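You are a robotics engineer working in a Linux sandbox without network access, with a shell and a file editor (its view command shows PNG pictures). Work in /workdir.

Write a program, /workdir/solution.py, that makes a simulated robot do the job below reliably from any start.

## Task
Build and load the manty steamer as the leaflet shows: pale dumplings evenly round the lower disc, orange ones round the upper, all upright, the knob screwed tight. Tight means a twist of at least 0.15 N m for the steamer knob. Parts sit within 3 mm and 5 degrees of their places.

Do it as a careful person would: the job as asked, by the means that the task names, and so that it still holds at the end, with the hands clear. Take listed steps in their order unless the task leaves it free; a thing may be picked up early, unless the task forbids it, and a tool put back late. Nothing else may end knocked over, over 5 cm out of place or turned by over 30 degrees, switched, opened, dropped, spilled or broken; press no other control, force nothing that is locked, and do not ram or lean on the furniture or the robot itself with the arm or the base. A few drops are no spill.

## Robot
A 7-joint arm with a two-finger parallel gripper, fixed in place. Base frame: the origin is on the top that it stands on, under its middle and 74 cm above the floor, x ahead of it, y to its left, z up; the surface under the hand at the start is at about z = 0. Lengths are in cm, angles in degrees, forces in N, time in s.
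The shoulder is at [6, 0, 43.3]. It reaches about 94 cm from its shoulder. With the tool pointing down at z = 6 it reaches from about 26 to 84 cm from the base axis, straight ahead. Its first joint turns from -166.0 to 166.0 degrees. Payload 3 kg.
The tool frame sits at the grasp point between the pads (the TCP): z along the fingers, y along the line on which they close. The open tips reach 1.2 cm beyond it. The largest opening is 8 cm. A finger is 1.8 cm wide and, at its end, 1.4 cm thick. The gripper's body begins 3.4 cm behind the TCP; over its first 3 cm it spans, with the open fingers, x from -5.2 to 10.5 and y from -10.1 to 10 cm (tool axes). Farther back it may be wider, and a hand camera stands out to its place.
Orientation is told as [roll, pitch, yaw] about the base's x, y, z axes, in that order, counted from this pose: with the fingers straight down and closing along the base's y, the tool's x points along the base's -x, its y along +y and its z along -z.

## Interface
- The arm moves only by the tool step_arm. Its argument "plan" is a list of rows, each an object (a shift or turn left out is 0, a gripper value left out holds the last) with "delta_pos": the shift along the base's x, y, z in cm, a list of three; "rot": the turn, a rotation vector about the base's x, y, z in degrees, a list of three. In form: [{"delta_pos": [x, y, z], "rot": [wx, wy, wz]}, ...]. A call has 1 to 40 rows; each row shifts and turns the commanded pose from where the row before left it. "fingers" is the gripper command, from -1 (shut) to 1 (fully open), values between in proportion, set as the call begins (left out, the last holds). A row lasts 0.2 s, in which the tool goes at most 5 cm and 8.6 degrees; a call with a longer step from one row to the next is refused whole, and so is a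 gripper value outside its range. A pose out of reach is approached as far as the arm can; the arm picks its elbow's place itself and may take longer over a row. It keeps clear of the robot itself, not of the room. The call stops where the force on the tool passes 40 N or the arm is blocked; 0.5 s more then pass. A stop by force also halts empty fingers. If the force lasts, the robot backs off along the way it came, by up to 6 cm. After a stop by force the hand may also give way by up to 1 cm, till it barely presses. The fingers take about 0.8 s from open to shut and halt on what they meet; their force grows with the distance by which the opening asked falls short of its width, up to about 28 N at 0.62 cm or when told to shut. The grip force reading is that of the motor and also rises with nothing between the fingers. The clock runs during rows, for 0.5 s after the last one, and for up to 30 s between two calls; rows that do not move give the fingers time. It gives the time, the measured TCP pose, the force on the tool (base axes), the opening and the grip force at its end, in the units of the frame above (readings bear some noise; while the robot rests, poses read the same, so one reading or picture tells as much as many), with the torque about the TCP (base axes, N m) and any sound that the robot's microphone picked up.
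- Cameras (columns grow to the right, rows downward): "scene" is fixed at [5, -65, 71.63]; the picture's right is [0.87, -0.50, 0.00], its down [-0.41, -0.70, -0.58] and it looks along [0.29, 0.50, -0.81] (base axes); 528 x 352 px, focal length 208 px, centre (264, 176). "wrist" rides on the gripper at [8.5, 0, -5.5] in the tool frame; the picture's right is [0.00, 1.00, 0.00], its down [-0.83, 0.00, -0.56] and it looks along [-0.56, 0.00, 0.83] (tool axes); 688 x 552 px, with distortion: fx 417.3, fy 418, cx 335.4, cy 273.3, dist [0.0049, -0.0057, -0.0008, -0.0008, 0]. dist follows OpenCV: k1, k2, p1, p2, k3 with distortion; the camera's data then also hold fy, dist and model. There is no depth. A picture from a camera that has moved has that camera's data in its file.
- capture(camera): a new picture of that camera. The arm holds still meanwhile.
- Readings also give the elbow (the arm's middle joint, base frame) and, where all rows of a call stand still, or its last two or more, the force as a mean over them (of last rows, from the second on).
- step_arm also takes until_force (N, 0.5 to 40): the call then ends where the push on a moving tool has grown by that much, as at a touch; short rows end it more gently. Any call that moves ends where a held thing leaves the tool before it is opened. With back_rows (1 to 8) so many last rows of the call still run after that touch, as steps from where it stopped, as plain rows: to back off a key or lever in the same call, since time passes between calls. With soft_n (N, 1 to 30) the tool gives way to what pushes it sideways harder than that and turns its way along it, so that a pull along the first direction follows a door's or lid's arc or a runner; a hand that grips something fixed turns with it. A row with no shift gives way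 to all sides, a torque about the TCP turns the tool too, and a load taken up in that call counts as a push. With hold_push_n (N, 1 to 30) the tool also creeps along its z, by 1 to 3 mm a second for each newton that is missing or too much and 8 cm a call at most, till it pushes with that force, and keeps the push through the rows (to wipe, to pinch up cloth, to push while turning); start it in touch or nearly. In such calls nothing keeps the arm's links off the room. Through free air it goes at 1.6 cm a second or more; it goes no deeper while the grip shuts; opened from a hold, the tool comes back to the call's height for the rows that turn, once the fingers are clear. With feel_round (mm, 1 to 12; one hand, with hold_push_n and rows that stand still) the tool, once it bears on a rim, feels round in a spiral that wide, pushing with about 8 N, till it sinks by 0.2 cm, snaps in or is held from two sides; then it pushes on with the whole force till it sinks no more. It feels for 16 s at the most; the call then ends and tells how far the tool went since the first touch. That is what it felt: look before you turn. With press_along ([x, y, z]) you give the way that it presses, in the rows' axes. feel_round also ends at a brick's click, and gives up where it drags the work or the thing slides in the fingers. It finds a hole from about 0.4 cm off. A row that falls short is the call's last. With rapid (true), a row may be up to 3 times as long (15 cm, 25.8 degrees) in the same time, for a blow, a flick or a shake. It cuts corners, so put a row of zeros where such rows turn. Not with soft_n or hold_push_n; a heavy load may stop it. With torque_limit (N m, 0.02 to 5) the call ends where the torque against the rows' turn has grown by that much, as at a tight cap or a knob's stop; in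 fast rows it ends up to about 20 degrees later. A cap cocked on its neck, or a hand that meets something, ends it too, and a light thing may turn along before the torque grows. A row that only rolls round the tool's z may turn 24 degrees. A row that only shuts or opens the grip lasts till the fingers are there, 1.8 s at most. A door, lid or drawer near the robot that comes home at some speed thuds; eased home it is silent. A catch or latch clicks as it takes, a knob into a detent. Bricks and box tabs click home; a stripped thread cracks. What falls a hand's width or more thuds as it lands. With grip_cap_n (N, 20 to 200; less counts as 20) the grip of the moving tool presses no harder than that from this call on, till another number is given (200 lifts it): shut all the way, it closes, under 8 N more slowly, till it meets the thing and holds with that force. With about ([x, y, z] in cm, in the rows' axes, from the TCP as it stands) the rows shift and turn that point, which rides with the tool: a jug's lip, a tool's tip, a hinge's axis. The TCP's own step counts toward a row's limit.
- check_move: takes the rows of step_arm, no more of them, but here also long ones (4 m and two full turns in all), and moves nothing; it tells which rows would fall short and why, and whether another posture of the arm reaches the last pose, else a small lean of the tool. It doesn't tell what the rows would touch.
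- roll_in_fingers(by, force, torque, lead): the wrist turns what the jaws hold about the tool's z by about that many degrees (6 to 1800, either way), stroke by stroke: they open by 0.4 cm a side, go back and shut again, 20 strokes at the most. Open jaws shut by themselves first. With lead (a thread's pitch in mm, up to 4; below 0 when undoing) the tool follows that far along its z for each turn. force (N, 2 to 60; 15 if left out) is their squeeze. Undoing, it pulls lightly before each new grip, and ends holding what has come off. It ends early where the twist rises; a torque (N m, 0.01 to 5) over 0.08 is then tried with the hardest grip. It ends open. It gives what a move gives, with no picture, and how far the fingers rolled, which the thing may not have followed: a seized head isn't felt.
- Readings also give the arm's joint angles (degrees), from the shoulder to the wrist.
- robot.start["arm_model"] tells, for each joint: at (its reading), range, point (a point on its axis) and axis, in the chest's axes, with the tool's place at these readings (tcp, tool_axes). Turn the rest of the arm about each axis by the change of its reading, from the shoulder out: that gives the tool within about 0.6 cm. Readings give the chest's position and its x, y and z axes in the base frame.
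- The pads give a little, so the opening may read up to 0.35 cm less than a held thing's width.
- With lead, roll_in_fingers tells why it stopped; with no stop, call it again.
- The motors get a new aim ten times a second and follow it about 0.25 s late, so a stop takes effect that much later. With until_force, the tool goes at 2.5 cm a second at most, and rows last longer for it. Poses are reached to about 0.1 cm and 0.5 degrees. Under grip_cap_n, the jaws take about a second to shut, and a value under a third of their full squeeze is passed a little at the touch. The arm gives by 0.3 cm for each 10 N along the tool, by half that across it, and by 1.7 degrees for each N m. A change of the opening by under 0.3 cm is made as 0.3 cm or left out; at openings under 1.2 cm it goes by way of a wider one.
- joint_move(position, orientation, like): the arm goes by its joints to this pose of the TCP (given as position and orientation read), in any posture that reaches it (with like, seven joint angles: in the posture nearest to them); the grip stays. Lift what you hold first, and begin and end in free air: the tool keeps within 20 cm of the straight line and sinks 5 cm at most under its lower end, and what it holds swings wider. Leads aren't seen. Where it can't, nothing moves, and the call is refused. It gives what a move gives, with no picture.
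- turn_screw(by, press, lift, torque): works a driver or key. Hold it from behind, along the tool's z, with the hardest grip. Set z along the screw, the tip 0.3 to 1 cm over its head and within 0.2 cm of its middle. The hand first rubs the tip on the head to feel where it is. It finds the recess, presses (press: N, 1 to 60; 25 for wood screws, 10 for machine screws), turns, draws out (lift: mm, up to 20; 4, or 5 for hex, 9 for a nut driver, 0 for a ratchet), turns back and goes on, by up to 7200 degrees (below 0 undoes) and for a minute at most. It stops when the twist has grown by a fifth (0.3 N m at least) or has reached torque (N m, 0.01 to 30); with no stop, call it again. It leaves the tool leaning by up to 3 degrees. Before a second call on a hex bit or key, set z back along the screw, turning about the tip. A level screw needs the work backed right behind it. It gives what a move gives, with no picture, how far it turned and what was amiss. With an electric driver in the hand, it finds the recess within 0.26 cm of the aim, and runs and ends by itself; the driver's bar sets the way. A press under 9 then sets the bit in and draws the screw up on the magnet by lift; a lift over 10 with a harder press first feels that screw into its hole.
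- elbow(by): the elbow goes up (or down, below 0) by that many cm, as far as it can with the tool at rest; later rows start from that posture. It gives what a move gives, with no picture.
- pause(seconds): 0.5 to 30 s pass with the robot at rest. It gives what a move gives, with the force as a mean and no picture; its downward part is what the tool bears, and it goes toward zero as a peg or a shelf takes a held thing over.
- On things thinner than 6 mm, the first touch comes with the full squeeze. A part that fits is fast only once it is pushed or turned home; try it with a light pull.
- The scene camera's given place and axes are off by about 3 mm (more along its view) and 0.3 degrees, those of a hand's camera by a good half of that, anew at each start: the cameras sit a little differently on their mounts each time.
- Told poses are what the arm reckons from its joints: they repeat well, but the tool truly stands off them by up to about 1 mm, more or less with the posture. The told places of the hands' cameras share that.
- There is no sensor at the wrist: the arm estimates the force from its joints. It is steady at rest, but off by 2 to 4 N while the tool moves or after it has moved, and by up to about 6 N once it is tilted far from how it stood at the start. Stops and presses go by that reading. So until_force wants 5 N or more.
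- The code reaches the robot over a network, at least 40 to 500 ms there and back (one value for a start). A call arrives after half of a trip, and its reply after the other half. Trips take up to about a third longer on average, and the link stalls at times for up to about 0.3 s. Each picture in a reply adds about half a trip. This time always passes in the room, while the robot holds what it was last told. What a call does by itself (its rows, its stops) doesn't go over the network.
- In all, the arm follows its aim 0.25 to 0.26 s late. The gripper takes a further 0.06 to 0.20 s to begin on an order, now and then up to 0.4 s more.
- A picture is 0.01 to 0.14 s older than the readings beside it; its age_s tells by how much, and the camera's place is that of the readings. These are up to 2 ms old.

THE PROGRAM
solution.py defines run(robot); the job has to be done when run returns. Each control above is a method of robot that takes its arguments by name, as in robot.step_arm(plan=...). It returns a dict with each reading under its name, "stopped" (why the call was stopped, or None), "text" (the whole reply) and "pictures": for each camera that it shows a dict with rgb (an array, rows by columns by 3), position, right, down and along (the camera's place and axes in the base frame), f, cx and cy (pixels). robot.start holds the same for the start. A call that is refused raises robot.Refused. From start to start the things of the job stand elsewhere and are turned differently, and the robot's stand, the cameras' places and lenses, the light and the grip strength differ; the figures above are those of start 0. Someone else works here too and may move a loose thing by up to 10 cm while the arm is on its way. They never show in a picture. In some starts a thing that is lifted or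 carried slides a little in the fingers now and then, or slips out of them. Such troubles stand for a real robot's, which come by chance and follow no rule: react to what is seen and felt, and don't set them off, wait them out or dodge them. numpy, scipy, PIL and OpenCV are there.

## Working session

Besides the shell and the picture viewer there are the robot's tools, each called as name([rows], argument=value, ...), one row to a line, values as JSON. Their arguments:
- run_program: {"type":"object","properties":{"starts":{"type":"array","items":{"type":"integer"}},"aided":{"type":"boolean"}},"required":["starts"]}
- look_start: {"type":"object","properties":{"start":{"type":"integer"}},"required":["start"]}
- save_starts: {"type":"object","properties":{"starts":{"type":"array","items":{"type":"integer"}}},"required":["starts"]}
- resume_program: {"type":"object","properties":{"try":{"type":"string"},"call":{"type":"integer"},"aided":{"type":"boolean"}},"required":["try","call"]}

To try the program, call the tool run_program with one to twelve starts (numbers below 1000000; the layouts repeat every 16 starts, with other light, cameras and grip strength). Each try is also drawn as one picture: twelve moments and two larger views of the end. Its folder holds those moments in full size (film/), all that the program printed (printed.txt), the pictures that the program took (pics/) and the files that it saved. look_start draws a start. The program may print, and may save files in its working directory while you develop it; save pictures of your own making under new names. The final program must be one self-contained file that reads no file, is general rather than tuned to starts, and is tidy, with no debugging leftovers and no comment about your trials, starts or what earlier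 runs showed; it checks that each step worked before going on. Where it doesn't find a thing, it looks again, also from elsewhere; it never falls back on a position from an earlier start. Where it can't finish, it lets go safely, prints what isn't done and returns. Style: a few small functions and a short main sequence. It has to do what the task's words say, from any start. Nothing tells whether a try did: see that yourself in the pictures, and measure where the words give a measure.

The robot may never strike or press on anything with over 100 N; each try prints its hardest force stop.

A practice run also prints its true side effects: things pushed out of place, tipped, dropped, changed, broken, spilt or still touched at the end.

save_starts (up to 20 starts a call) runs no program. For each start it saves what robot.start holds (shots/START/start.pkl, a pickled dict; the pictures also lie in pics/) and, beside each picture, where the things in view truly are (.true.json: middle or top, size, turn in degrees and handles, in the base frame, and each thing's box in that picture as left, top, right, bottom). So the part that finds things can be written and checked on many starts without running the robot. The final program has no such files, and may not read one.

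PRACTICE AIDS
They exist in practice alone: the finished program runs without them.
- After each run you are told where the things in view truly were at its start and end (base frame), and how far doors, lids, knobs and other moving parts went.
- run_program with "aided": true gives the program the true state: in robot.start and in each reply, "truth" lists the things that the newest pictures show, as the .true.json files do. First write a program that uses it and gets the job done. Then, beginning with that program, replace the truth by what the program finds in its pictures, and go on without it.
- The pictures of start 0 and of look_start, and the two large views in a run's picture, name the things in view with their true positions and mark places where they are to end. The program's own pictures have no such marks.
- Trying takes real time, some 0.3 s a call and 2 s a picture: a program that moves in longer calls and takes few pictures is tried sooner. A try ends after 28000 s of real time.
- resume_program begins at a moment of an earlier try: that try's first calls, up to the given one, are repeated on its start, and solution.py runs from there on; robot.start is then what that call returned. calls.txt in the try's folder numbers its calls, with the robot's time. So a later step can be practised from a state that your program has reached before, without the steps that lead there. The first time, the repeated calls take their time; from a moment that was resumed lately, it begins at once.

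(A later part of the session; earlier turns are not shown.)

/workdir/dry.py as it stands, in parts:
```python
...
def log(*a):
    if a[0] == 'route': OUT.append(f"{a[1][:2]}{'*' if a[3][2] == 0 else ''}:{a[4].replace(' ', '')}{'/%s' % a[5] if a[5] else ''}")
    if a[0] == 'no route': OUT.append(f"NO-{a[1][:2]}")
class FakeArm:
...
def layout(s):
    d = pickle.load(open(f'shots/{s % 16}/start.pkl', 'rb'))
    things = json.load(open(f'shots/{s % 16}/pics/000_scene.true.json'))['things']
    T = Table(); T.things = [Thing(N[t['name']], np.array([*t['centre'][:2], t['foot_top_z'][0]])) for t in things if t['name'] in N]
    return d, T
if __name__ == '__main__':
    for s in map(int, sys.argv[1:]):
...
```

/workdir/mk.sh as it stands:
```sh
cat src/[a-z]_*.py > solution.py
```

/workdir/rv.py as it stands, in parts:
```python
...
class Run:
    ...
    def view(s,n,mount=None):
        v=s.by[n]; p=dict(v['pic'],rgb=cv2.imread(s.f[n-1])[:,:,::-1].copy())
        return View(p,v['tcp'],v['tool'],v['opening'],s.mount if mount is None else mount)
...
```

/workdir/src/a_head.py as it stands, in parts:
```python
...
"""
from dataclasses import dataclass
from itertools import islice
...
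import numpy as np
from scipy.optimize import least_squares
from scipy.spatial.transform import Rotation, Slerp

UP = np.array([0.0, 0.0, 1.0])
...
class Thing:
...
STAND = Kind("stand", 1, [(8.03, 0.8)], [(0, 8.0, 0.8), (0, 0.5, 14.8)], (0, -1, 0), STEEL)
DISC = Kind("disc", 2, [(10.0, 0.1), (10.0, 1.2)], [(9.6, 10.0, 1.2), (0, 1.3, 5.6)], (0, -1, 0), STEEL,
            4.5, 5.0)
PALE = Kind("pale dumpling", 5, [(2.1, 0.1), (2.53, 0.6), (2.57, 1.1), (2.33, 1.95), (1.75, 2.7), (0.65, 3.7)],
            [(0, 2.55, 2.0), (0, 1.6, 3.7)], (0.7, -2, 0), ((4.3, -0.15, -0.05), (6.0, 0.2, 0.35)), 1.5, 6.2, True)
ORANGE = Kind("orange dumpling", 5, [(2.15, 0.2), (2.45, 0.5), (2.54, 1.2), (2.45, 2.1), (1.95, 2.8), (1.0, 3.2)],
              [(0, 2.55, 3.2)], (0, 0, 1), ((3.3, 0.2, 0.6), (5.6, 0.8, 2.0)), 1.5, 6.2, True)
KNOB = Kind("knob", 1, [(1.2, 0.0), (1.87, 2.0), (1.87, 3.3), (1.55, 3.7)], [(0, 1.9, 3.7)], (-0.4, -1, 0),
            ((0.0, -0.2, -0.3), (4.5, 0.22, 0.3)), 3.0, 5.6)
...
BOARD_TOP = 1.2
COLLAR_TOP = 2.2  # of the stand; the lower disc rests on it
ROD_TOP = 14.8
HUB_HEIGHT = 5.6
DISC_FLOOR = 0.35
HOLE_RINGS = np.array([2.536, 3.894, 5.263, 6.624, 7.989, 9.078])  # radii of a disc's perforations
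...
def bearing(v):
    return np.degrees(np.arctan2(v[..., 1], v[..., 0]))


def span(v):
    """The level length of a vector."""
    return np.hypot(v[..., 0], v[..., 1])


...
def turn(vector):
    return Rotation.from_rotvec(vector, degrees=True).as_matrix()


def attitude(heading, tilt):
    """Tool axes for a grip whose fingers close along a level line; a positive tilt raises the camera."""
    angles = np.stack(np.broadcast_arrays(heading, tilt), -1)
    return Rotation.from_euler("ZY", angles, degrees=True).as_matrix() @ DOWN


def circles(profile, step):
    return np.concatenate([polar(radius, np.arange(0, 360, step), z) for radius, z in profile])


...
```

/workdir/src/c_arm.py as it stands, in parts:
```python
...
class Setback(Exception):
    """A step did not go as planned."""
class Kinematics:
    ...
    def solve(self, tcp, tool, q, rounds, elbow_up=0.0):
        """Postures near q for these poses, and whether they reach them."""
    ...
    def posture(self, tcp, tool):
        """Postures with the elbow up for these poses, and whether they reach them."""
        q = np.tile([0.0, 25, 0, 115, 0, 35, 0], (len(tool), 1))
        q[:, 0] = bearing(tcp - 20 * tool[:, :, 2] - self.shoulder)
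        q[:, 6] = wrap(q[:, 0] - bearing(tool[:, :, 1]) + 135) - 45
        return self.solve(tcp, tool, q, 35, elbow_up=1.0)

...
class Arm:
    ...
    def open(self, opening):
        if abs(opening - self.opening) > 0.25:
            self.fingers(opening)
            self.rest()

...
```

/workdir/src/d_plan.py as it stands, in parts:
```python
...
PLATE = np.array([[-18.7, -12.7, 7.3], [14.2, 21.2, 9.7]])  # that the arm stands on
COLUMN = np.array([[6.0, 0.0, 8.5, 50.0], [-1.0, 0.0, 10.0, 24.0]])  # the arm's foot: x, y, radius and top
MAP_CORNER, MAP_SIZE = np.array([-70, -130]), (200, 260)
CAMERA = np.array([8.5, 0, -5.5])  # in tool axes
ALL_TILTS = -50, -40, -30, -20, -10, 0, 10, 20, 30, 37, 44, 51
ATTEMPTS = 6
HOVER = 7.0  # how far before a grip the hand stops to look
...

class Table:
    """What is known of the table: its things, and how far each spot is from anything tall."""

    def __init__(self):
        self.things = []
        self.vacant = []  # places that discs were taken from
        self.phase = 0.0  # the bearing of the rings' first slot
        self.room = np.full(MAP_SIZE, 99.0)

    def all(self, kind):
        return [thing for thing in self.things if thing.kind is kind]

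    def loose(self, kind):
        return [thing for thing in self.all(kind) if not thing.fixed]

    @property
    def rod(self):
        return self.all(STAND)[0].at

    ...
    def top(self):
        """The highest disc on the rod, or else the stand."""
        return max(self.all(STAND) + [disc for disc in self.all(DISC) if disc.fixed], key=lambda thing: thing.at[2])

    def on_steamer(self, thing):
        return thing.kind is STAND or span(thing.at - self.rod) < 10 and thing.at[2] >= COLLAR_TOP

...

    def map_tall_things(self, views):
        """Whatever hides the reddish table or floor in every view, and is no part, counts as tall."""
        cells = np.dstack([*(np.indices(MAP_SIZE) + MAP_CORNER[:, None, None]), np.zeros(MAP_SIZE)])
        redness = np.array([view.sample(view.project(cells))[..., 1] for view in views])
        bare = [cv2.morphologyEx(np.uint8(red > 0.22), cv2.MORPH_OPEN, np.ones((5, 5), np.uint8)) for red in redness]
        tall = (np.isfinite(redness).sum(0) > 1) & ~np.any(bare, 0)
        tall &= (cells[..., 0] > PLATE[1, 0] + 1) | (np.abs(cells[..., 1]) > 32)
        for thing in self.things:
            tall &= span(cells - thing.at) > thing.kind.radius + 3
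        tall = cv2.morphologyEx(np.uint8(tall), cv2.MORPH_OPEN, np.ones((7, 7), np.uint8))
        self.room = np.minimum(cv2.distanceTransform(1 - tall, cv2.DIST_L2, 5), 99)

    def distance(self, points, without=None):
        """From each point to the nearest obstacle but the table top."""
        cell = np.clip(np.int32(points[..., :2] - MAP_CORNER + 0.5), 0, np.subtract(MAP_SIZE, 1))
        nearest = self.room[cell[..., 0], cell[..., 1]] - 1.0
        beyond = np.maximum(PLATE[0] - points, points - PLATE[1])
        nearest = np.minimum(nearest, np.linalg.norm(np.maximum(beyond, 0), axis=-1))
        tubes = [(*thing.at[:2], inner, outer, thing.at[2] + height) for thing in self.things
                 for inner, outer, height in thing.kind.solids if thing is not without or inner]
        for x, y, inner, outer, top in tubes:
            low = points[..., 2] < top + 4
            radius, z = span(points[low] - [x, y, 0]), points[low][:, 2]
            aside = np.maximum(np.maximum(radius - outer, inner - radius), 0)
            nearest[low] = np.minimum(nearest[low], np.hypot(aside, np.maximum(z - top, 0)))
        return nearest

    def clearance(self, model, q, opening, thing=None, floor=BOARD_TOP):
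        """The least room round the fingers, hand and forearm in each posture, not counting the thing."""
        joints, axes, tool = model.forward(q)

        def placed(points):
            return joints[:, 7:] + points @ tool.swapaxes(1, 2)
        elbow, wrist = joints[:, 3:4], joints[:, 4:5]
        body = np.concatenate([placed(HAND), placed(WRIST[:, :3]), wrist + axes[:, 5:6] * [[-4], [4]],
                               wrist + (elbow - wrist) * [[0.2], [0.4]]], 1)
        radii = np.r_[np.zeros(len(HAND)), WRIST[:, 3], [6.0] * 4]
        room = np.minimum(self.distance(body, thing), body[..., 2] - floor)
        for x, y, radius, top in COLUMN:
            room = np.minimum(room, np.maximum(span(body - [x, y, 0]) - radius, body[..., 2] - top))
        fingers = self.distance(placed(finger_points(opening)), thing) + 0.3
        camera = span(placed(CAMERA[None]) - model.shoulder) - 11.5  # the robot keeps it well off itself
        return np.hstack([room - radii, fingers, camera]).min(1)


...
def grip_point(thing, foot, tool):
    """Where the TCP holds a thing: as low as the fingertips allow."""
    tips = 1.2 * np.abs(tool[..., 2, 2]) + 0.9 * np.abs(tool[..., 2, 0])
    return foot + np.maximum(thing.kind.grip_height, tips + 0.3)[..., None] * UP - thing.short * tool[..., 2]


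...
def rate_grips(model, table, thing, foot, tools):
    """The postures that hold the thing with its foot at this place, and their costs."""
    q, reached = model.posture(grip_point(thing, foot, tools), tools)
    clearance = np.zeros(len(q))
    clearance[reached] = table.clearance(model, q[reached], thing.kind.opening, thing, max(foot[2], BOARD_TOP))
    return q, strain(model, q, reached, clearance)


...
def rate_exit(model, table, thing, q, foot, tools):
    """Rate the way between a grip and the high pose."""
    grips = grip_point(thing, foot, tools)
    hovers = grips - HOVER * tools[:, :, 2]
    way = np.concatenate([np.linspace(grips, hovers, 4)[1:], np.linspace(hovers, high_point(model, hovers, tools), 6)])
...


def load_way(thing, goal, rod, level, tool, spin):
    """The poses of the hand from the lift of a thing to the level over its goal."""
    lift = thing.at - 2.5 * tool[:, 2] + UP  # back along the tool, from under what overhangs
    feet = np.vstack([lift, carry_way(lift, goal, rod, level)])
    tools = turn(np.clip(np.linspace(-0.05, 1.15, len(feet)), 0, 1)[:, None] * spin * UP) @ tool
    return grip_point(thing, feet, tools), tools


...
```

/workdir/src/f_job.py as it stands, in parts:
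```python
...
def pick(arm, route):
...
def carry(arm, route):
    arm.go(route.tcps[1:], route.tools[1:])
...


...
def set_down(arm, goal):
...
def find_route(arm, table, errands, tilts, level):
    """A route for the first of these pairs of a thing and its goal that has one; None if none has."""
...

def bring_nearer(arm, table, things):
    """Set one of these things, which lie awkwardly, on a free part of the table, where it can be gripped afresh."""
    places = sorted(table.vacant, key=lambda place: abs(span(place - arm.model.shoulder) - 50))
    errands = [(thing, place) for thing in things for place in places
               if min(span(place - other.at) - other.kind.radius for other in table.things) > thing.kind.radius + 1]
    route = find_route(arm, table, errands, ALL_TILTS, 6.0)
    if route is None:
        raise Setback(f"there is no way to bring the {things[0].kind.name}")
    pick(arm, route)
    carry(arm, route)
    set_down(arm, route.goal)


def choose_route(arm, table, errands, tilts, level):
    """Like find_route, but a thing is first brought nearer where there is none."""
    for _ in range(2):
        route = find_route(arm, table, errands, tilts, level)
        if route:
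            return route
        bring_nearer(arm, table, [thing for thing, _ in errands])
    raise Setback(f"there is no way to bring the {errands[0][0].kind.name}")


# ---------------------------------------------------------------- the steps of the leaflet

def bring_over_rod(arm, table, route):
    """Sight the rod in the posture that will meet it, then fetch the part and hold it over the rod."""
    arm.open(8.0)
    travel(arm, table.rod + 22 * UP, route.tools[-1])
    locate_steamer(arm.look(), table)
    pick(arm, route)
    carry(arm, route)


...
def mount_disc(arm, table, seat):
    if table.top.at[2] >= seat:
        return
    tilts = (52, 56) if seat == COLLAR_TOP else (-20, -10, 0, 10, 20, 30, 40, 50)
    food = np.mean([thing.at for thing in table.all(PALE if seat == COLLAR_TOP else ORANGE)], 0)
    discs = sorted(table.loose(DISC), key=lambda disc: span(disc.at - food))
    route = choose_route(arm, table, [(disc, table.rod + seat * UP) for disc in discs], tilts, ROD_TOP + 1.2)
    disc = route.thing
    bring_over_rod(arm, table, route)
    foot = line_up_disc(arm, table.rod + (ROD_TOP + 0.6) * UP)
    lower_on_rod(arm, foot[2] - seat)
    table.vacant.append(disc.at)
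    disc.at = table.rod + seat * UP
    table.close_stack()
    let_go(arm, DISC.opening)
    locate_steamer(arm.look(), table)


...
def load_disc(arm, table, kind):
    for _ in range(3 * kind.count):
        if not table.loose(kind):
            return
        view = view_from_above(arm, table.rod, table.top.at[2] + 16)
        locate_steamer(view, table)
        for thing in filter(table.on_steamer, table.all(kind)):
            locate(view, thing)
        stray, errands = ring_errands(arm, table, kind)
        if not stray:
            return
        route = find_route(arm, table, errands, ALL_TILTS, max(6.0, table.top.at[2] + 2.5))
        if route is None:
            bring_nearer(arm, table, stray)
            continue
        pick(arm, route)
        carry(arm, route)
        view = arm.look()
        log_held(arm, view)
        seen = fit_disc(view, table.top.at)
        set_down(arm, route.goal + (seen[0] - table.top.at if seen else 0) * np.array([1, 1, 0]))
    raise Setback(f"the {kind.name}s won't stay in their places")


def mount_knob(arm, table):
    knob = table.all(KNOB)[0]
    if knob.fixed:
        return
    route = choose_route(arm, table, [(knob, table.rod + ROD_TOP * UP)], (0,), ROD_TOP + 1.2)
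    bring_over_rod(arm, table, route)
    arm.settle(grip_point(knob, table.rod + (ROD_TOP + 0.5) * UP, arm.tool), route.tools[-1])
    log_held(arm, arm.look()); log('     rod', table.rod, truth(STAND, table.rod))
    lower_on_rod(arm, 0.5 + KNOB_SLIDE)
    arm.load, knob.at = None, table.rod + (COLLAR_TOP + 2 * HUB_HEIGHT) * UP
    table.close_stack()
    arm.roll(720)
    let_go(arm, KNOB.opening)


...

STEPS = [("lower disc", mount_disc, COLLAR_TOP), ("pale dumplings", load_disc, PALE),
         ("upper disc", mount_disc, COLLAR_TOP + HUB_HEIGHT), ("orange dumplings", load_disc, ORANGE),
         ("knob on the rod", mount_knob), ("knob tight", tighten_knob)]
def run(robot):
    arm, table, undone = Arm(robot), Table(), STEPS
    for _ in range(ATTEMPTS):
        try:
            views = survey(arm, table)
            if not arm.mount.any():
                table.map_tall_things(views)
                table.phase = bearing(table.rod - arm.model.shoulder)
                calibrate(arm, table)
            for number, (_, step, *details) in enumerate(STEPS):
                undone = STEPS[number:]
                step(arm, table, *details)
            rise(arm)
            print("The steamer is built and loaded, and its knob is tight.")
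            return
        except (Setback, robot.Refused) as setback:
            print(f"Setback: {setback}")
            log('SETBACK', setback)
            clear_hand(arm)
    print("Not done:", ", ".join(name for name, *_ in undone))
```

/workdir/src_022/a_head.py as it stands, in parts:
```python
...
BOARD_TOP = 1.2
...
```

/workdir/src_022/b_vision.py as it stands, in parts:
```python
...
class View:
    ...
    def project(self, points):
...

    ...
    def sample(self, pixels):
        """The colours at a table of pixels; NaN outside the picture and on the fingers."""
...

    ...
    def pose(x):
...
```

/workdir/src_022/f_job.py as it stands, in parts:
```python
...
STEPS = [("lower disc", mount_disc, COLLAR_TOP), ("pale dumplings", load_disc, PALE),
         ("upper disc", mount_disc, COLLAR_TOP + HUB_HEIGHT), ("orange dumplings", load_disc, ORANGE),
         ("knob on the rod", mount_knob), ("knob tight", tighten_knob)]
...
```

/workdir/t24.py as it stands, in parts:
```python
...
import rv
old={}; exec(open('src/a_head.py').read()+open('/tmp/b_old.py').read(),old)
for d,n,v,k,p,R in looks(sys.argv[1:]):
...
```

```bash
cd /workdir && python - <<'EOF'
def sub(path, old, new, count=1):
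    s = open(path).read()
    assert old in s, (path, old)
    open(path, 'w').write(s.replace(old, new, count))
sub('src/d_plan.py', "MAP_CORNER, MAP_SIZE = np.array([-70, -130]), (200, 260)", "CELLS = np.dstack([*np.mgrid[-70:130, -130:130], np.zeros((200, 260))])  # of the table's maps")
sub('src/d_plan.py', "ALL_TILTS = -50, -40, -30, -20, -10, 0, 10, 20, 30, 37, 44, 51", "ALL_TILTS = -50, -42, -35, -28, -20, -10, 0, 10, 20, 30, 37, 44, 51")
sub('src/d_plan.py', '''    """What is known of the table: its things, and how far each spot is from anything tall."""

    def __init__(self):
        self.things = []
        self.vacant = []  # places that discs were taken from
        self.phase = 0.0  # the bearing of the rings' first slot
        self.room = np.full(MAP_SIZE, 99.0)
''', '''    """What is known of the table and the things on it."""

    def __init__(self):
        self.things = []
        self.phase = 0.0  # the bearing of the rings' first slot
        self.room = None  # how far each cell is from anything tall
        self.top_room = None  # how far it is from the end of the bare top
''')
s = open('src/d_plan.py').read()
a, b = s.index("    def map_tall_things("), s.index("    def distance(")
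s = s[:a] + '''    def room_among_things(self, things):
        return np.min([span(CELLS - thing.at) - thing.kind.radius for thing in things], 0)

    def make_maps(self, views):
        """What hides the reddish table or floor in every view, and is no part, is tall; the top lies among the parts."""
        colours = np.array([view.sample(view.project(CELLS)) for view in views])
        open_view = [cv2.morphologyEx(np.uint8(red > 0.22), cv2.MORPH_OPEN, np.ones((5, 5))) for red in colours[..., 1]]
        tall = (np.isfinite(colours[..., 1]).sum(0) > 1) & ~np.any(open_view, 0)
        tall &= (CELLS[..., 0] > PLATE[1, 0] + 1) | (np.abs(CELLS[..., 1]) > 32)
        tall &= self.room_among_things(self.things) > 3
        self.room = np.minimum(distance_transform_edt(~binary_opening(tall, np.ones((7, 7)))), 99)
        outlines = np.vstack([thing.at + circles(thing.kind.profile, 30) for thing in self.things])
        among = Delaunay(outlines[:, :2]).find_simplex(CELLS[..., :2]) >= 0
        bare = (colours @ [0, 1, -1] > 0.35).any(0) | (self.room_among_things(self.all(DISC)) < 1)
        self.top_room = distance_transform_edt(bare & among)

    def free_places(self, shoulder):
        """A few places on the bare top that are easy to work at, the best first."""
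        room = np.minimum(self.top_room + 2, self.room_among_things(self.things))
        merit = np.minimum(room, 10) + np.minimum(span(CELLS - self.rod), 26) / 2
        merit = np.where(room > 6, merit - np.abs(span(CELLS - shoulder) - 50) / 5, -np.inf)
        for _ in range(3):
            if np.isfinite(merit.max()):
                place = CELLS.reshape(-1, 3)[merit.argmax()]
                merit[span(CELLS - place) < 12] = -np.inf
                yield place

''' + s[b:]
s = s.replace("cell = np.clip(np.int32(points[..., :2] - MAP_CORNER + 0.5), 0, np.subtract(MAP_SIZE, 1))", "cell = np.clip(np.int32(points - CELLS[0, 0] + 0.5), 0, np.subtract(CELLS.shape, 1))")
s = s.replace('''def load_way(''', '''def boxed_in(model, table, thing):
    """Whether the hand could no longer get at a thing once the steamer beside it is built up to its turn."""
    later = copy(table)
    seats = SEATS[:1 if thing.kind is PALE else 2]
    later.things = table.all(STAND) + [Thing(DISC, table.rod + seat * UP) for seat in seats]
    tools = attitude(*(a.ravel() for a in np.meshgrid(np.arange(0, 360, 7.5), ALL_TILTS)))
    q, cost = rate_grips(model, later, thing, thing.at, tools)
    best = np.argsort(cost)[:20]
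    return np.isinf(cost[best] + rate_exit(model, later, thing, q[best], thing.at, tools[best])[1]).all()


def load_way(''')
open('src/d_plan.py', 'w').write(s)
sub('src/a_head.py', "from dataclasses", "from copy import copy\nfrom dataclasses")
sub('src/a_head.py', "from scipy.optimize", "from scipy.ndimage import binary_opening, distance_transform_edt\nfrom scipy.optimize")
sub('src/a_head.py', "from scipy.spatial.transform", "from scipy.spatial import Delaunay\nfrom scipy.spatial.transform")
sub('src/a_head.py', '''COLLAR_TOP = 2.2  # of the stand; the lower disc rests on it
ROD_TOP = 14.8
HUB_HEIGHT = 5.6
''', '''SEATS = 2.2, 7.8, 13.4  # where the lower disc, the upper disc and the knob rest on the rod
ROD_TOP = 14.8
''')
sub('src/d_plan.py', "thing.at[2] >= COLLAR_TOP", "thing.at[2] >= SEATS[0]")
s = open('src/f_job.py').read()
s = s.replace('''    places = sorted(table.vacant, key=lambda place: abs(span(place - arm.model.shoulder) - 50))
    errands = [(thing, place) for thing in things for place in places
               if min(span(place - other.at) - other.kind.radius for other in table.things) > thing.kind.radius + 1]
''', '''    errands = [(thing, place) for thing in things for place in table.free_places(arm.model.shoulder)]
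''')
s = s.replace("    table.vacant.append(disc.at)\n", "")
s = s.replace("seat == COLLAR_TOP", "seat == SEATS[0]").replace("(COLLAR_TOP + 2 * HUB_HEIGHT)", "SEATS[2]").replace("mount_disc, COLLAR_TOP + HUB_HEIGHT", "mount_disc, SEATS[1]").replace("mount_disc, COLLAR_TOP", "mount_disc, SEATS[0]")
s = s.replace("table.map_tall_things(views)", "table.make_maps(views)")
s = s.replace('''def bring_over_rod(''', '''def make_room(arm, table):
    """Fetch out what the steamer would box in."""
    for thing in table.loose(KNOB) + table.loose(PALE) + table.loose(ORANGE):
        if table.top.kind is STAND and boxed_in(arm.model, table, thing):
            bring_nearer(arm, table, [thing])


def bring_over_rod(''')
s = s.replace('STEPS = [("lower disc"', 'STEPS = [("room to work", make_room), ("lower disc"')
open('src/f_job.py', 'w').write(s)
s = open('dry.py').read()
s = s.replace("    return d, T\n", '''    if s >= 16:
        rng = np.random.default_rng(s); c = T.rod.copy(); R = turn(rng.uniform(-8, 8) * UP); sh = np.r_[rng.uniform(-1, 3), rng.uniform(-3, 3), 0]
        for t in T.things: t.at = c + R @ (t.at - c) + sh
    T.room = np.full(CELLS.shape[:2], 99.)
    outlines = np.vstack([thing.at + circles(thing.kind.profile, 30) for thing in T.things])
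    among = Delaunay(outlines[:, :2]).find_simplex(CELLS[..., :2]) >= 0
    T.top_room = distance_transform_edt(among & (T.room_among_things(T.all(PALE) + T.all(ORANGE)) > 4))
    return d, T
''')
s = s.replace("{'*' if a[3][2] == 0 else ''}", "{'*%.0f,%.0f' % tuple(a[3][:2]) if a[3][2] == 0 else ''}")
open('dry.py', 'w').write(s)
EOF
grep -n "COLLAR\|HUB_H\|MAP_" src/*.py
(OMP_NUM_THREADS=1 python dry.py 2 3 5 7 > d1.txt 2>&1 & OMP_NUM_THREADS=1 python dry.py 9 10 13 14 > d2.txt 2>&1; wait); cat d1.txt d2.txt
```

```text
2 14 di:t56h-22>-60l20c11 pa:t-20h158>68l8c7 pa:t37h38>165l8c13 pa:t-28h172>142l8c11 pa:t37h45>98l8c17 NO-pa NO-pa NO-pa NO-pa FAIL there is no way to bring the pale dumpling 20s
3 14 di:t56h-15>-60l20c11 pa:t-10h165>60l8c7 pa:t-10h-60>-15l8c14 pa:t-28h-150>143l8c12 pa:t37h60>90l8c13 pa:t-28h-165>-150l8c32 di:t50h-112>-60l20c9 or:t10h15>30l12c5 or:t10h105>105l12c11 or:t30h-135>-52l12c10 or:t20h142>172l12c13 or:t-20h30>60l12c20 kn:t0h105>120l19c6 16s
5 14 di:t56h-60>-105l20c11 pa:t-10h112>15l8c6 pa:t-10h-142>-60l8c15 pa:t37h-60>-82l8c11 pa:t37h22>45l8c10 pa:t-28h158>158l8c31 di:t50h-142>-105l20c8 or:t10h-30>-23l12c5 or:t0h-68>53l12c11 or:t20h-172>-98l12c9 or:t-20h-60>-52l12c16 or:t30h135>-165l12c28 kn:t0h45>68l19c1 15s
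7 14 di:t56h-83>-52l20c12 pa:t-10h-172>105l8c9 pa:t-10h0>-112l8c10 pa:t0h90>150l12c34 pa:t-10h135>30l13c21 pa:t-10h-158>172l8c11 di:t50h-15>22l20c6 or:t37h-60>-142l12c15 or:t37h-75>128l12c20 or:t20h-60>-75l12c10 or:t37h-128>60l12c13 or:t37h-60>-8l12c21 NO-kn kn*34,-30:t30h82>38l14c12 kn:t0h-8>30l19c6 19s
9 14 di:t56h-15>-52l20c11 pa:t-10h165>68l8c7 pa:t-10h-135>-8l8c14 pa:t-20h-135>142l8c11 pa:t37h60>98l8c14 pa:t-28h-165>-150l8c27 di:t50h-112>-60l20c9 or:t10h8>30l12c4 or:t10h-15>105l12c10 or:t10h-52>-45l12c8 or:t10h142>-180l12c13 or:t-10h22>68l12c17 kn:t0h-30>-8l19c1 16s
10 14 kn*48,24:t44h-8>75l14c20 di:t56h-30>-23l20c11 pa:t0h-38>-113l12c44 pa:t44h112>150l13c23 pa:t-10h120>-90l8c12 pa:t-20h-172>135l8c8 pa:t-10h-105>-158l8c11 di:t50h30>60l20c7 or:t37h-22>-112l12c22 or:t44h-142>150l12c34 or:t20h-15>90l17c13 or:t37h-75>-45l12c11 or:t37h-22>22l12c21 kn:t0h-135>-150l19c29 19s
13 14 or*41,-36:t37h150>-53l8c32/0.4 di:t56h-75>-105l20c11 pa:t-10h75>15l8c6 pa:t-10h-128>-60l8c12 pa:t-10h105>90l8c9 pa:t37h30>45l8c14 pa:t-28h142>158l8c21 di:t50h-165>-105l20c9 or:t10h-45>-22l12c5 or:t0h-22>53l12c10 or:t10h-112>-97l12c9 or:t-10h-67>-52l12c7 or:t30h135>-165l12c27 kn:t0h-60>-45l19c1 17s
14 14 di:t56h-15>-60l20c11 pa:t-20h158>68l8c7 pa:t-10h-52>-8l8c19 pa:t-28h-150>142l8c12 pa:t37h60>90l8c14 pa:t-35h-172>-120l8c55 di:t50h-105>-53l20c8 or:t10h38>30l12c4 or:t10h-8>105l12c8 or:t10h-105>-45l12c8 or:t10h150>-180l12c10 or:t-28h8>68l12c26 kn:t0h-15>7l19c1 15s
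```

```bash
cd /workdir && cat > t28.py <<'EOF'
from dry import *
d, T = layout(2); arm = FakeArm(d); T.phase = bearing(T.rod - arm.model.shoulder); model = arm.model
try:
    for _, step, *details in STEPS[:3]: step(arm, T, *details)
except Setback as e: print(e)
thing = min(T.all(PALE), key=lambda t: span(t.at - [18, 0, 0])); print(thing.at, list(T.free_places(model.shoulder)))
thing.short = .8
tool = attitude(180, -35); goal = list(T.free_places(model.shoulder))[0]
q, ok = model.posture(grip_point(thing, thing.at, tool[None]), tool[None])
tcps, tools = load_way(thing, goal, T.rod, 6, tool, 40)
for p, t in zip(tcps, tools):
    q, ok = model.solve(p[None], t[None], q, 6); print(p, ok, T.clearance(model, q, 6.2, thing), np.int32(q))
heading = np.arange(0, 360, 7.5); tools = attitude(heading, -35)
print(rate_grips(model, T, thing, goal, tools)[1])
EOF
OMP_NUM_THREADS=1 python t28.py
```

```text
there is no way to bring the pale dumpling
[18.1 -0.1  1.2] [array([27., 31.,  0.]), array([60.,  7.,  0.]), array([28., 19.,  0.])]
[19.99 -0.1   6.7 ] [ True] [3.92] [[  -8   26    3  169  -12   19 -171]]
[19.99 -0.1   8.45] [ True] [3.94] [[ -10   21    5  171  -12   22 -171]]
[20.37  1.48  8.45] [ True] [4.41] [[  -9   21    8  170  -12   23 -170]]
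[20.74  3.05  8.45] [ True] [4.94] [[  -8   22   11  169  -12   23 -168]]
[21.11  4.62  8.45] [ True] [5.24] [[  -6   22   13  168  -11   24 -167]]
[21.48  6.2   8.45] [ True] [5.44] [[  -5   22   16  167  -11   25 -165]]
[21.85  7.77  8.45] [ True] [5.64] [[  -4   23   18  166  -11   27 -164]]
[22.22  9.34  8.45] [ True] [5.85] [[  -2   24   20  164  -11   28 -163]]
[22.59 10.91  8.45] [ True] [6.03] [[  -1   24   21  163  -12   29 -162]]
[22.96 12.49  8.45] [ True] [6.03] [[   0   25   23  161  -12   31 -161]]
[23.32 14.06  8.45] [ True] [6.03] [[   1   26   24  159  -12   32 -160]]
[23.69 15.63  8.45] [ True] [6.03] [[   3   27   25  157  -13   34 -159]]
[24.05 17.2   8.45] [ True] [6.03] [[   4   28   26  154  -13   35 -158]]
[24.42 18.77  8.45] [ True] [6.03] [[   6   29   27  152  -14   37 -158]]
[24.78 20.34  8.45] [ True] [6.03] [[   8   30   28  150  -15   39 -157]]
[25.15 21.92  8.45] [ True] [6.03] [[   9   31   28  147  -15   41 -157]]
[25.51 23.49  8.45] [ True] [6.03] [[  11   32   29  145  -16   42 -157]]
[25.87 25.06  8.45] [ True] [6.03] [[  12   33   29  142  -17   44 -157]]
[26.24 26.62  8.45] [ True] [6.03] [[  14   34   30  139  -18   46 -156]]
[26.6  28.18  8.45] [ True] [6.03] [[  15   36   30  136  -18   48 -156]]
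[26.98 29.74  8.45] [ True] [6.03] [[  16   37   30  134  -18   49 -155]]
[27.35 31.29  8.45] [ True] [6.03] [[  17   39   30  131  -17   51 -155]]
[inf inf inf inf inf inf inf inf inf inf inf inf inf inf inf inf inf inf inf inf inf inf inf inf inf inf inf inf inf inf inf inf inf inf inf inf inf inf inf inf inf inf inf inf inf inf inf inf]
```

```bash
cd /workdir && python - <<'EOF'
def sub(path, old, new, count=1):
    s = open(path).read()
    assert old in s, (path, old)
    open(path, 'w').write(s.replace(old, new, count))
sub('src/d_plan.py', '''        cell = np.clip(np.int32(points - CELLS[0, 0] + 0.5), 0, np.subtract(CELLS.shape, 1))
        nearest = self.room[cell[..., 0], cell[..., 1]] - 1.0
''', '''        nearest = look_up(self.room, points) - 1.0
''')
sub('src/d_plan.py', '''class Table:''', '''def look_up(chart, points):
    cell = np.clip(np.int32(points - CELLS[0, 0] + 0.5), 0, np.subtract(CELLS.shape, 1))
    return chart[cell[..., 0], cell[..., 1]]


class Table:''')
sub('src/d_plan.py', "thing=None, floor=BOARD_TOP):", "thing, floor=0.0):")
sub('src/d_plan.py', "        room = np.minimum(self.distance(body, thing), body[..., 2] - floor)\n",
 "        floor = np.where(look_up(self.top_room, body) > 2, floor, max(floor, BOARD_TOP))\n        room = np.minimum(self.distance(body, thing), body[..., 2] - floor)\n")
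sub('src/d_plan.py', "thing, max(foot[2], BOARD_TOP))", "thing, foot[2])")
EOF
(OMP_NUM_THREADS=1 python dry.py 2 18 34 26 42 23 39 30 46 19 > d1.txt 2>&1 & OMP_NUM_THREADS=1 python dry.py 10 29 45 21 37 25 41 20 31 16 > d2.txt 2>&1; wait); cat d1.txt d2.txt
```

```text
2 14 di:t56h-22>-60l20c11 pa:t-20h158>68l8c7 pa:t37h38>165l8c13 pa:t-28h172>142l8c11 pa:t37h45>98l8c17 NO-pa pa*27,31:t-35h-172>-158l8c49 pa:t-10h-135>-150l8c9 di:t50h-90>-52l20c8 or:t10h45>30l12c4 or:t10h0>105l12c7 or:t10h-98>-45l12c7 or:t10h150>-180l12c9 or:t30h-180>-113l12c28 kn:t0h-52>-30l19c1 20s
18 14 NO-or NO-or NO-or FAIL there is no way to bring the orange dumpling 6s
34 14 di:t56h-22>-60l20c11 pa:t-20h158>60l8c7 pa:t-10h-142>-15l8c16 pa:t37h-22>-38l8c10 pa:t37h45>90l8c12 NO-pa pa*30,33:t-35h-165>-158l8c50 pa:t-10h-135>-150l8c13 di:t50h-105>-60l20c8 or:t10h38>30l12c5 or:t10h-8>105l12c9 or:t10h-105>-52l12c10 or:t-10h-38>-8l12c9 or:t-28h0>60l12c26 kn:t0h112>128l19c1 19s
26 14 kn*48,22:t51h-22>158l14c30 di:t56h-30>-23l20c11 pa:t44h172>142l13c24 pa:t20h22>-60l8c36/0.8 pa:t-10h-90>128l13c18 pa:t37h82>82l8c10 pa:t-10h-112>-165l8c11 di:t50h38>68l20c7 or:t-20h142>158l17c23 or:t44h-45>-113l12c26 or:t20h-38>-53l12c9 or:t37h-45>82l12c13 or:t30h-38>15l12c20 kn:t0h-150>-90l29c32 24s
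42 14 kn*48,27:t37h8>22l14c15 di:t56h-30>-30l20c11 pa:t0h128>-180l12c37 pa:t-10h-90>68l13c23 pa:t-10h-83>135l8c7 pa:t37h82>90l8c10 pa:t-10h-112>-158l8c11 di:t50h38>68l20c7 or:t44h-30>157l12c24 or:t37h-38>-113l12c18 or:t20h-30>-45l12c9 or:t30h-38>90l12c11 or:t30h-22>22l12c20 kn:t0h-165>-180l19c11 16s
23 14 di:t56h-83>-60l20c11 pa:t-10h-165>98l8c8 pa:t-10h0>-120l8c10 pa:t-10h-45>-45l8c22 pa:t-10h135>30l13c19 pa:t-10h-158>172l8c10 di:t50h-8>23l20c6 or:t10h-60>-150l12c18 or:t20h-52>128l12c18 or:t20h-60>-75l12c8 or:t20h-68>60l12c14 or:t30h-52>-8l12c18 NO-kn kn*38,-32:t37h82>45l14c15 kn:t0h-112>-75l19c2 17s
39 14 di:t56h-83>-53l20c11 pa:t-10h-15>-120l8c11 pa:t-20h172>98l8c5 pa:t-10h-45>-45l8c24 pa:t-10h128>30l13c19 pa:t-10h-158>172l8c10 di:t50h-8>22l20c6 or:t10h-67>-150l12c19 or:t20h-60>128l12c19 or:t20h-68>60l12c12 or:t30h-112>-75l12c9 or:t30h-60>-8l12c19 NO-kn kn*36,-32:t30h82>38l14c12 kn:t0h-112>-75l19c3 20s
30 14 di:t56h-15>-60l20c10 pa:t-10h165>60l8c9 pa:t-10h-60>-15l8c17 pa:t37h38>-37l8c13 pa:t37h53>90l8c13 NO-pa pa*29,35:t51h8>0l8c34 pa:t-10h-128>-150l8c14 di:t50h-105>-60l20c8 or:t10h30>30l12c6 or:t0h-8>98l12c12 or:t20h-112>-52l12c9 or:t10h142>172l12c8 or:t20h-180>-120l12c23 kn:t0h-22>0l19c1 18s
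46 14 di:t56h-15>-60l20c11 pa:t-10h-105>-8l8c12 pa:t-10h-165>68l8c10 pa:t-28h-180>142l8c10 pa:t44h45>90l8c17 pa:t-35h172>-180l8c56 di:t50h-98>-52l20c8 or:t10h38>30l12c5 or:t10h0>105l12c8 or:t10h-98>-45l12c9 or:t-10h8>60l12c12 or:t37h-172>142l12c55 kn:t0h-8>15l19c1 11s
19 14 di:t56h-22>-67l20c11 pa:t-20h150>60l8c6 pa:t-10h-165>-15l8c11 pa:t-20h-135>135l8c11 pa:t37h53>90l8c13 pa:t-28h165>-128l8c46 di:t40h-172>60l20c19 or:t10h8>22l12c4 or:t0h45>98l12c10 or:t20h-128>-52l12c8 or:t-20h-8>-8l12c18 or:t-28h0>60l12c23 kn:t0h135>150l19c6 12s
10 14 kn*48,24:t51h-15>-82l19c10 di:t56h-30>-23l20c11 pa:t0h-38>-113l12c44 pa:t44h112>150l13c23 pa:t-10h120>-90l8c12 pa:t-20h-172>135l8c8 pa:t-10h-105>-158l8c11 di:t50h30>60l20c7 or:t37h-22>-112l12c22 or:t44h-142>150l12c34 or:t20h-15>90l17c13 or:t37h-75>-45l12c11 or:t37h-22>22l12c21 kn:t0h-135>-150l19c29 19s
29 14 di:t56h-67>-105l20c10 pa:t-10h82>15l8c8 pa:t-10h-128>-60l8c12 pa:t37h38>45l8c14 pa:t-20h128>98l8c11 pa:t-28h158>158l8c23 di:t40h120>45l20c11 or:t10h-45>-22l12c5 or:t30h-172>-98l12c9 or:t0h-22>53l12c11 or:t20h112>128l12c20 or:t20h135>-165l12c23 kn:t0h-68>-45l19c1 13s
45 14 or*43,-35:t-35h-30>128l8c25/0.8 di:t56h-75>-105l20c11 pa:t-10h75>15l8c7 pa:t-10h-120>-60l8c15 pa:t-20h165>98l8c10 pa:t-10h-172>-128l8c17 pa:t-28h142>165l8c21 di:t40h128>45l20c11 or:t10h-38>-15l12c5 or:t10h-30>60l12c8 or:t0h-98>-90l12c9 or:t10h120>128l12c10 or:t37h135>-158l12c33 kn:t0h-60>-45l19c1 16s
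21 14 NO-or NO-or NO-or FAIL there is no way to bring the orange dumpling 6s
37 14 NO-or NO-or NO-or FAIL there is no way to bring the orange dumpling 6s
25 14 di:t56h-15>-52l20c10 pa:t-10h165>60l8c9 pa:t-10h-45>-15l8c16 pa:t-20h-128>142l8c12 pa:t37h60>90l8c12 pa:t44h-8>-0l18c38 di:t50h-105>-60l20c8 or:t10h8>30l12c5 or:t0h30>105l12c10 or:t0h-60>-45l12c9 or:t0h135>172l12c10 or:t-10h30>60l12c17 kn:t0h-38>-15l19c1 14s
41 14 di:t56h-22>-60l20c11 pa:t-10h150>60l8c6 pa:t-10h-150>-15l8c12 pa:t37h-15>-38l8c11 pa:t37h68>90l8c10 pa:t-28h-158>-158l8c26 di:t40h-180>82l20c12 or:t10h8>22l12c5 or:t0h45>98l12c11 or:t30h-135>-53l12c9 or:t30h165>165l12c34 or:t37h172>-120l12c31 kn:t0h-22>0l19c1 13s
20 14 di:t56h-8>-45l20c10 pa:t-10h128>60l8c6 pa:t-10h-105>-15l8c15 pa:t-20h165>135l8c10 pa:t37h82>90l8c10 pa:t37h22>22l8c22 di:t50h-105>-60l20c8 or:t10h8>22l12c4 or:t0h45>98l12c10 or:t20h-128>-52l12c8 or:t10h112>172l12c9 or:t-10h15>60l12c14 kn:t0h75>98l19c2 13s
31 14 di:t56h-22>-52l20c10 pa:t-10h-30>-8l8c8 pa:t-10h-172>68l8c9 pa:t-10h-98>-82l8c15 pa:t-20h-165>142l8c8 pa:t-28h-180>-150l8c17 di:t50h-67>-45l20c7 or:t10h22>30l12c4 or:t10h-38>-45l12c6 or:t0h30>105l12c9 or:t-10h-8>60l12c13 or:t-20h8>-8l12c30 kn:t0h-38>-15l19c1 15s
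16 14 NO-or NO-or NO-or FAIL there is no way to bring the orange dumpling 7s
```

```bash
cd /workdir && python - <<'EOF'
def sub(path, old, new, count=1):
    s = open(path).read()
    assert old in s, (path, old)
    open(path, 'w').write(s.replace(old, new, count))
s = open('src/f_job.py').read()
a, b = s.index("def bring_nearer("), s.index("# ---------------------------------------------------------------- the steps")
s = s[:a] + '''def bring_nearer(arm, table, things):
    """Set one of these awkwardly lying things on a free part of the table; tells whether there was a way."""
    errands = [(thing, place) for thing in things for place in table.free_places(arm.model.shoulder)]
    route = find_route(arm, table, errands, ALL_TILTS, 6.0)
    if route:
        pick(arm, route)
        carry(arm, route)
        set_down(arm, route.goal)
    return bool(route)


def choose_route(arm, table, errands, tilts, level):
    """Like find_route, but a thing is first brought nearer where there is none."""
    route = find_route(arm, table, errands, tilts, level)
    if not route and bring_nearer(arm, table, [thing for thing, _ in errands]):
        route = find_route(arm, table, errands, tilts, level)
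    if not route:
        raise Setback(f"there is no way to bring the {errands[0][0].kind.name}")
    return route


''' + s[b:]
s = s.replace('''            bring_nearer(arm, table, stray)
            continue
''', '''            if bring_nearer(arm, table, stray):
                continue
            raise Setback(f"there is no way to bring a {kind.name}")
''')
open('src/f_job.py', 'w').write(s)
sub('src/d_plan.py', "ATTEMPTS = 6", "ATTEMPTS = 8")
EOF
sh mk.sh; cat > lg.sh <<'EOF'
#!/bin/sh
# short log of a run
grep -v "^$" runs/$1/printed.txt | grep -v "seen disc 1.0\| jaw \|closed\|carried\|found\|Setback:\|in hand\|calib" | grep -v "stopped in row 1: the held thing left" | awk '(!/seen/ || $0 !~ / 0\.[6-9][0-9]* \[/) && (!/holds/ || $3 < 0.45)' | sed 's/the commanded pose.*//; s/ dumpling//' | cut -c1-${2:-170}
EOF
```

```text
(no output)
```

run_program(starts=[2,7,10,13], aided=true)

```text
start 2: the program ran to its end; ended at 1332 s after 892 calls; force stops 0; side effects: none; picture: runs/027_start2/film.png
truly, at the start (base frame, cm): steamer stand middle [52.9, 26.9, 7.4], turned 31.0 degrees; steamer disc middle [24.0, 28.4, 2.8], turned 19.0 degrees; meat dumpling middle [18.1, -0.1, 3.1], turned -2.0 degrees; meat dumpling middle [26.7, -0.6, 3.1], turned 48.0 degrees; meat dumpling middle [35.4, -0.7, 3.1], turned 98.0 degrees; meat dumpling middle [22.7, 6.8, 3.1], turned 148.0 degrees; meat dumpling middle [31.4, 6.4, 3.1], turned -162.0 degrees; steamer disc middle [77.0, 37.2, 2.8], turned 2.0 degrees; pumpkin dumpling middle [73.8, 3.0, 2.8], turned 21.0 degrees; pumpkin dumpling middle [81.9, 5.9, 2.8], turned 71.0 degrees; pumpkin dumpling middle [89.9, 9.2, 2.8], turned 121.0 degrees; pumpkin dumpling middle [75.3, 11.2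, 2.8], turned 171.0 degrees; pumpkin dumpling middle [83.5, 14.2, 2.8], turned -139.0 degrees; steamer knob middle [48.5, 7.3, 1.9], turned -30.0 degrees; meat dumpling board middle [26.9, 3.0, 0.6], turned -2.0 degrees; pumpkin dumpling board middle [80.6, 9.2, 0.6], turned 21.0 degrees
truly, at the end (base frame, cm): steamer disc middle [52.9, 26.9, 5.0], turned -21.0 degrees; steamer disc middle [52.9, 27.0, 10.6], turned 39.0 degrees; pumpkin dumpling middle [58.3, 30.0, 9.7], turned 5.0 degrees; pumpkin dumpling middle [51.7, 33.1, 9.7], turned 107.0 degrees; pumpkin dumpling middle [46.7, 27.7, 9.7], turned 112.0 degrees; pumpkin dumpling middle [57.4, 22.8, 9.7], turned 140.0 degrees; pumpkin dumpling middle [50.4, 21.5, 9.7], turned -95.0 degrees; steamer knob middle [52.9, 26.9, 15.2], turned -41.0 degrees; steamer leaflet middle [52.0, 59.2, 13.3], turned 0.0 degrees

start 7: the program ran to its end; ended at 1207 s after 805 calls; force stops 0; side effects: none; picture: runs/027_start7/film.png
truly, at the start (base frame, cm): steamer stand middle [41.2, -3.6, 7.4], turned -140.0 degrees; steamer disc middle [68.3, 2.5, 2.8], turned -134.0 degrees; meat dumpling middle [56.9, 27.6, 3.1], turned -148.0 degrees; meat dumpling middle [49.5, 23.2, 3.1], turned -98.0 degrees; meat dumpling middle [42.3, 18.4, 3.1], turned -48.0 degrees; meat dumpling middle [57.0, 19.3, 3.1], turned 2.0 degrees; meat dumpling middle [49.6, 14.8, 3.1], turned 52.0 degrees; steamer disc middle [34.2, -27.9, 2.8], turned -135.0 degrees; pumpkin dumpling middle [14.5, -14.8, 2.8], turned -133.0 degrees; pumpkin dumpling middle [8.6, -21.0, 2.8], turned -83.0 degrees; pumpkin dumpling middle [2.9, -27.6, 2.8], turned -33.0 degrees; pumpkin dumpling middle [16.9, -22.7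, 2.8], turned 17.0 degrees; pumpkin dumpling middle [10.9, -29.1, 2.8], turned 67.0 degrees; steamer knob middle [27.5, 9.1, 1.9], turned -148.0 degrees; steamer leaflet middle [65.2, -32.2, 13.3], turned -134.0 degrees; meat dumpling board middle [51.4, 20.2, 0.6], turned -148.0 degrees
truly, at the end (base frame, cm): steamer disc middle [41.2, -3.6, 5.0], turned -156.0 degrees; meat dumpling middle [35.9, -6.6, 4.4], turned 106.0 degrees; meat dumpling middle [42.5, -9.5, 4.4], turned 179.0 degrees; steamer disc middle [41.2, -3.5, 10.6], turned -104.0 degrees; pumpkin dumpling middle [47.3, -4.2, 9.7], turned -88.0 degrees; pumpkin dumpling middle [43.9, 2.1, 9.7], turned 104.0 degrees; pumpkin dumpling middle [36.7, 0.6, 9.7], turned 163.0 degrees; pumpkin dumpling middle [42.6, -9.6, 9.7], turned 2.0 degrees; pumpkin dumpling middle [35.8, -6.5, 9.7], turned -15.0 degrees; steamer knob middle [41.2, -3.5, 15.2], turned -168.0 degrees; meat dumpling board middle [51.4, 20.2, 0.6], turned -148.0 degrees; steamer leaflet middle [65.2, -32.2, 13.3], turned -134.0 degrees

start 10: the program ran to its end; ended at 2651 s after 1797 calls; force stops 2, the hardest at 40 N; side effects: none; picture: runs/027_start10/film.png
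truly, at the start (base frame, cm): steamer stand middle [36.2, 11.6, 7.4], turned -117.0 degrees; steamer disc middle [41.5, 39.9, 2.8], turned -82.0 degrees; meat dumpling middle [14.2, 50.2, 3.1], turned -88.0 degrees; meat dumpling middle [14.3, 41.6, 3.1], turned -38.0 degrees; meat dumpling middle [15.0, 33.0, 3.1], turned 12.0 degrees; meat dumpling middle [21.4, 46.2, 3.1], turned 62.0 degrees; meat dumpling middle [21.7, 37.5, 3.1], turned 112.0 degrees; steamer disc middle [46.5, -13.7, 2.8], turned -86.0 degrees; pumpkin dumpling middle [21.0, -8.7, 2.8], turned -102.0 degrees; pumpkin dumpling middle [19.0, -17.1, 2.8], turned -52.0 degrees; pumpkin dumpling middle [17.5, -25.6, 2.8], turned -2.0 degrees; pumpkin dumpling middle [27.1, -14.4, 2.8], turned 48.0 degrees; pumpkin dumpling middle [25.2, -22.9, 2.8], turned 98.0 degrees; steamer knob middle [17.7, 9.5, 1.9], turned -119.0 degrees; steamer leaflet middle [69.2, 13.0, 13.3], turned -90.0 degrees
truly, at the end (base frame, cm): steamer disc middle [27.2, 15.3, 5.0], turned 139.0 degrees; steamer disc middle [27.2, 15.3, 10.6], turned -161.0 degrees; pumpkin dumpling middle [27.9, 9.1, 9.7], turned -130.0 degrees; pumpkin dumpling middle [33.5, 13.9, 9.7], turned -30.0 degrees; pumpkin dumpling middle [30.7, 20.7, 9.7], turned -85.0 degrees; pumpkin dumpling middle [22.6, 12.4, 9.7], turned -64.0 degrees; pumpkin dumpling middle [24.3, 19.4, 9.7], turned -97.0 degrees; steamer knob middle [27.2, 15.4, 15.6], turned -95.0 degrees; steamer leaflet middle [69.2, 13.0, 13.3], turned -90.0 degrees; meat dumpling board middle [17.9, 41.8, 0.6], turned -88.0 degrees

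start 13: the program ran to its end; ended at 1354 s after 874 calls; force stops 0; side effects: none; picture: runs/027_start13/film.png
truly, at the start (base frame, cm): steamer stand middle [56.5, -17.9, 7.4], turned -40.0 degrees; steamer disc middle [40.4, 2.0, 2.8], turned -67.0 degrees; meat dumpling middle [21.4, -15.1, 3.1], turned -75.0 degrees; meat dumpling middle [23.4, -23.4, 3.1], turned -25.0 degrees; meat dumpling middle [25.9, -31.8, 3.1], turned 25.0 degrees; meat dumpling middle [29.3, -17.4, 3.1], turned 75.0 degrees; meat dumpling middle [31.4, -25.8, 3.1], turned 125.0 degrees; steamer disc middle [82.7, -34.1, 2.8], turned -44.0 degrees; pumpkin dumpling middle [59.6, -44.2, 2.8], turned -66.0 degrees; pumpkin dumpling middle [62.9, -52.2, 2.8], turned -16.0 degrees; pumpkin dumpling middle [66.7, -60.0, 2.8], turned 34.0 degrees; pumpkin dumpling middle [67.8, -45.3, 2.8], turned 84.0 degrees; pumpkin dumpling middle [71.2, -53.3, 2.8], turned 134.0 degrees; steamer knob middle [53.2, -37.7, 1.9], turned -21.0 degrees; meat dumpling board middle [26.8, -22.5, 0.6], turned -75.0 degrees
truly, at the end (base frame, cm): steamer disc middle [56.5, -17.9, 5.0], turned -99.0 degrees; meat dumpling middle [56.1, -24.0, 4.4], turned -36.0 degrees; meat dumpling middle [50.7, -19.5, 4.4], turned -29.0 degrees; steamer disc middle [56.4, -17.9, 10.6], turned 7.0 degrees; pumpkin dumpling middle [60.1, -13.1, 9.7], turned 7.0 degrees; pumpkin dumpling middle [53.1, -12.8, 9.7], turned -3.0 degrees; pumpkin dumpling middle [62.1, -20.1, 9.7], turned -128.0 degrees; pumpkin dumpling middle [56.0, -24.1, 9.7], turned 97.0 degrees; pumpkin dumpling middle [50.5, -19.5, 9.7], turned -175.0 degrees; steamer knob middle [56.4, -17.9, 15.2], turned -40.0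 degrees; steamer leaflet middle [86.0, -3.4, 13.3], turned -47.0 degrees; meat dumpling board middle [26.8, -22.5, 0.6], turned -75.0 degrees
```

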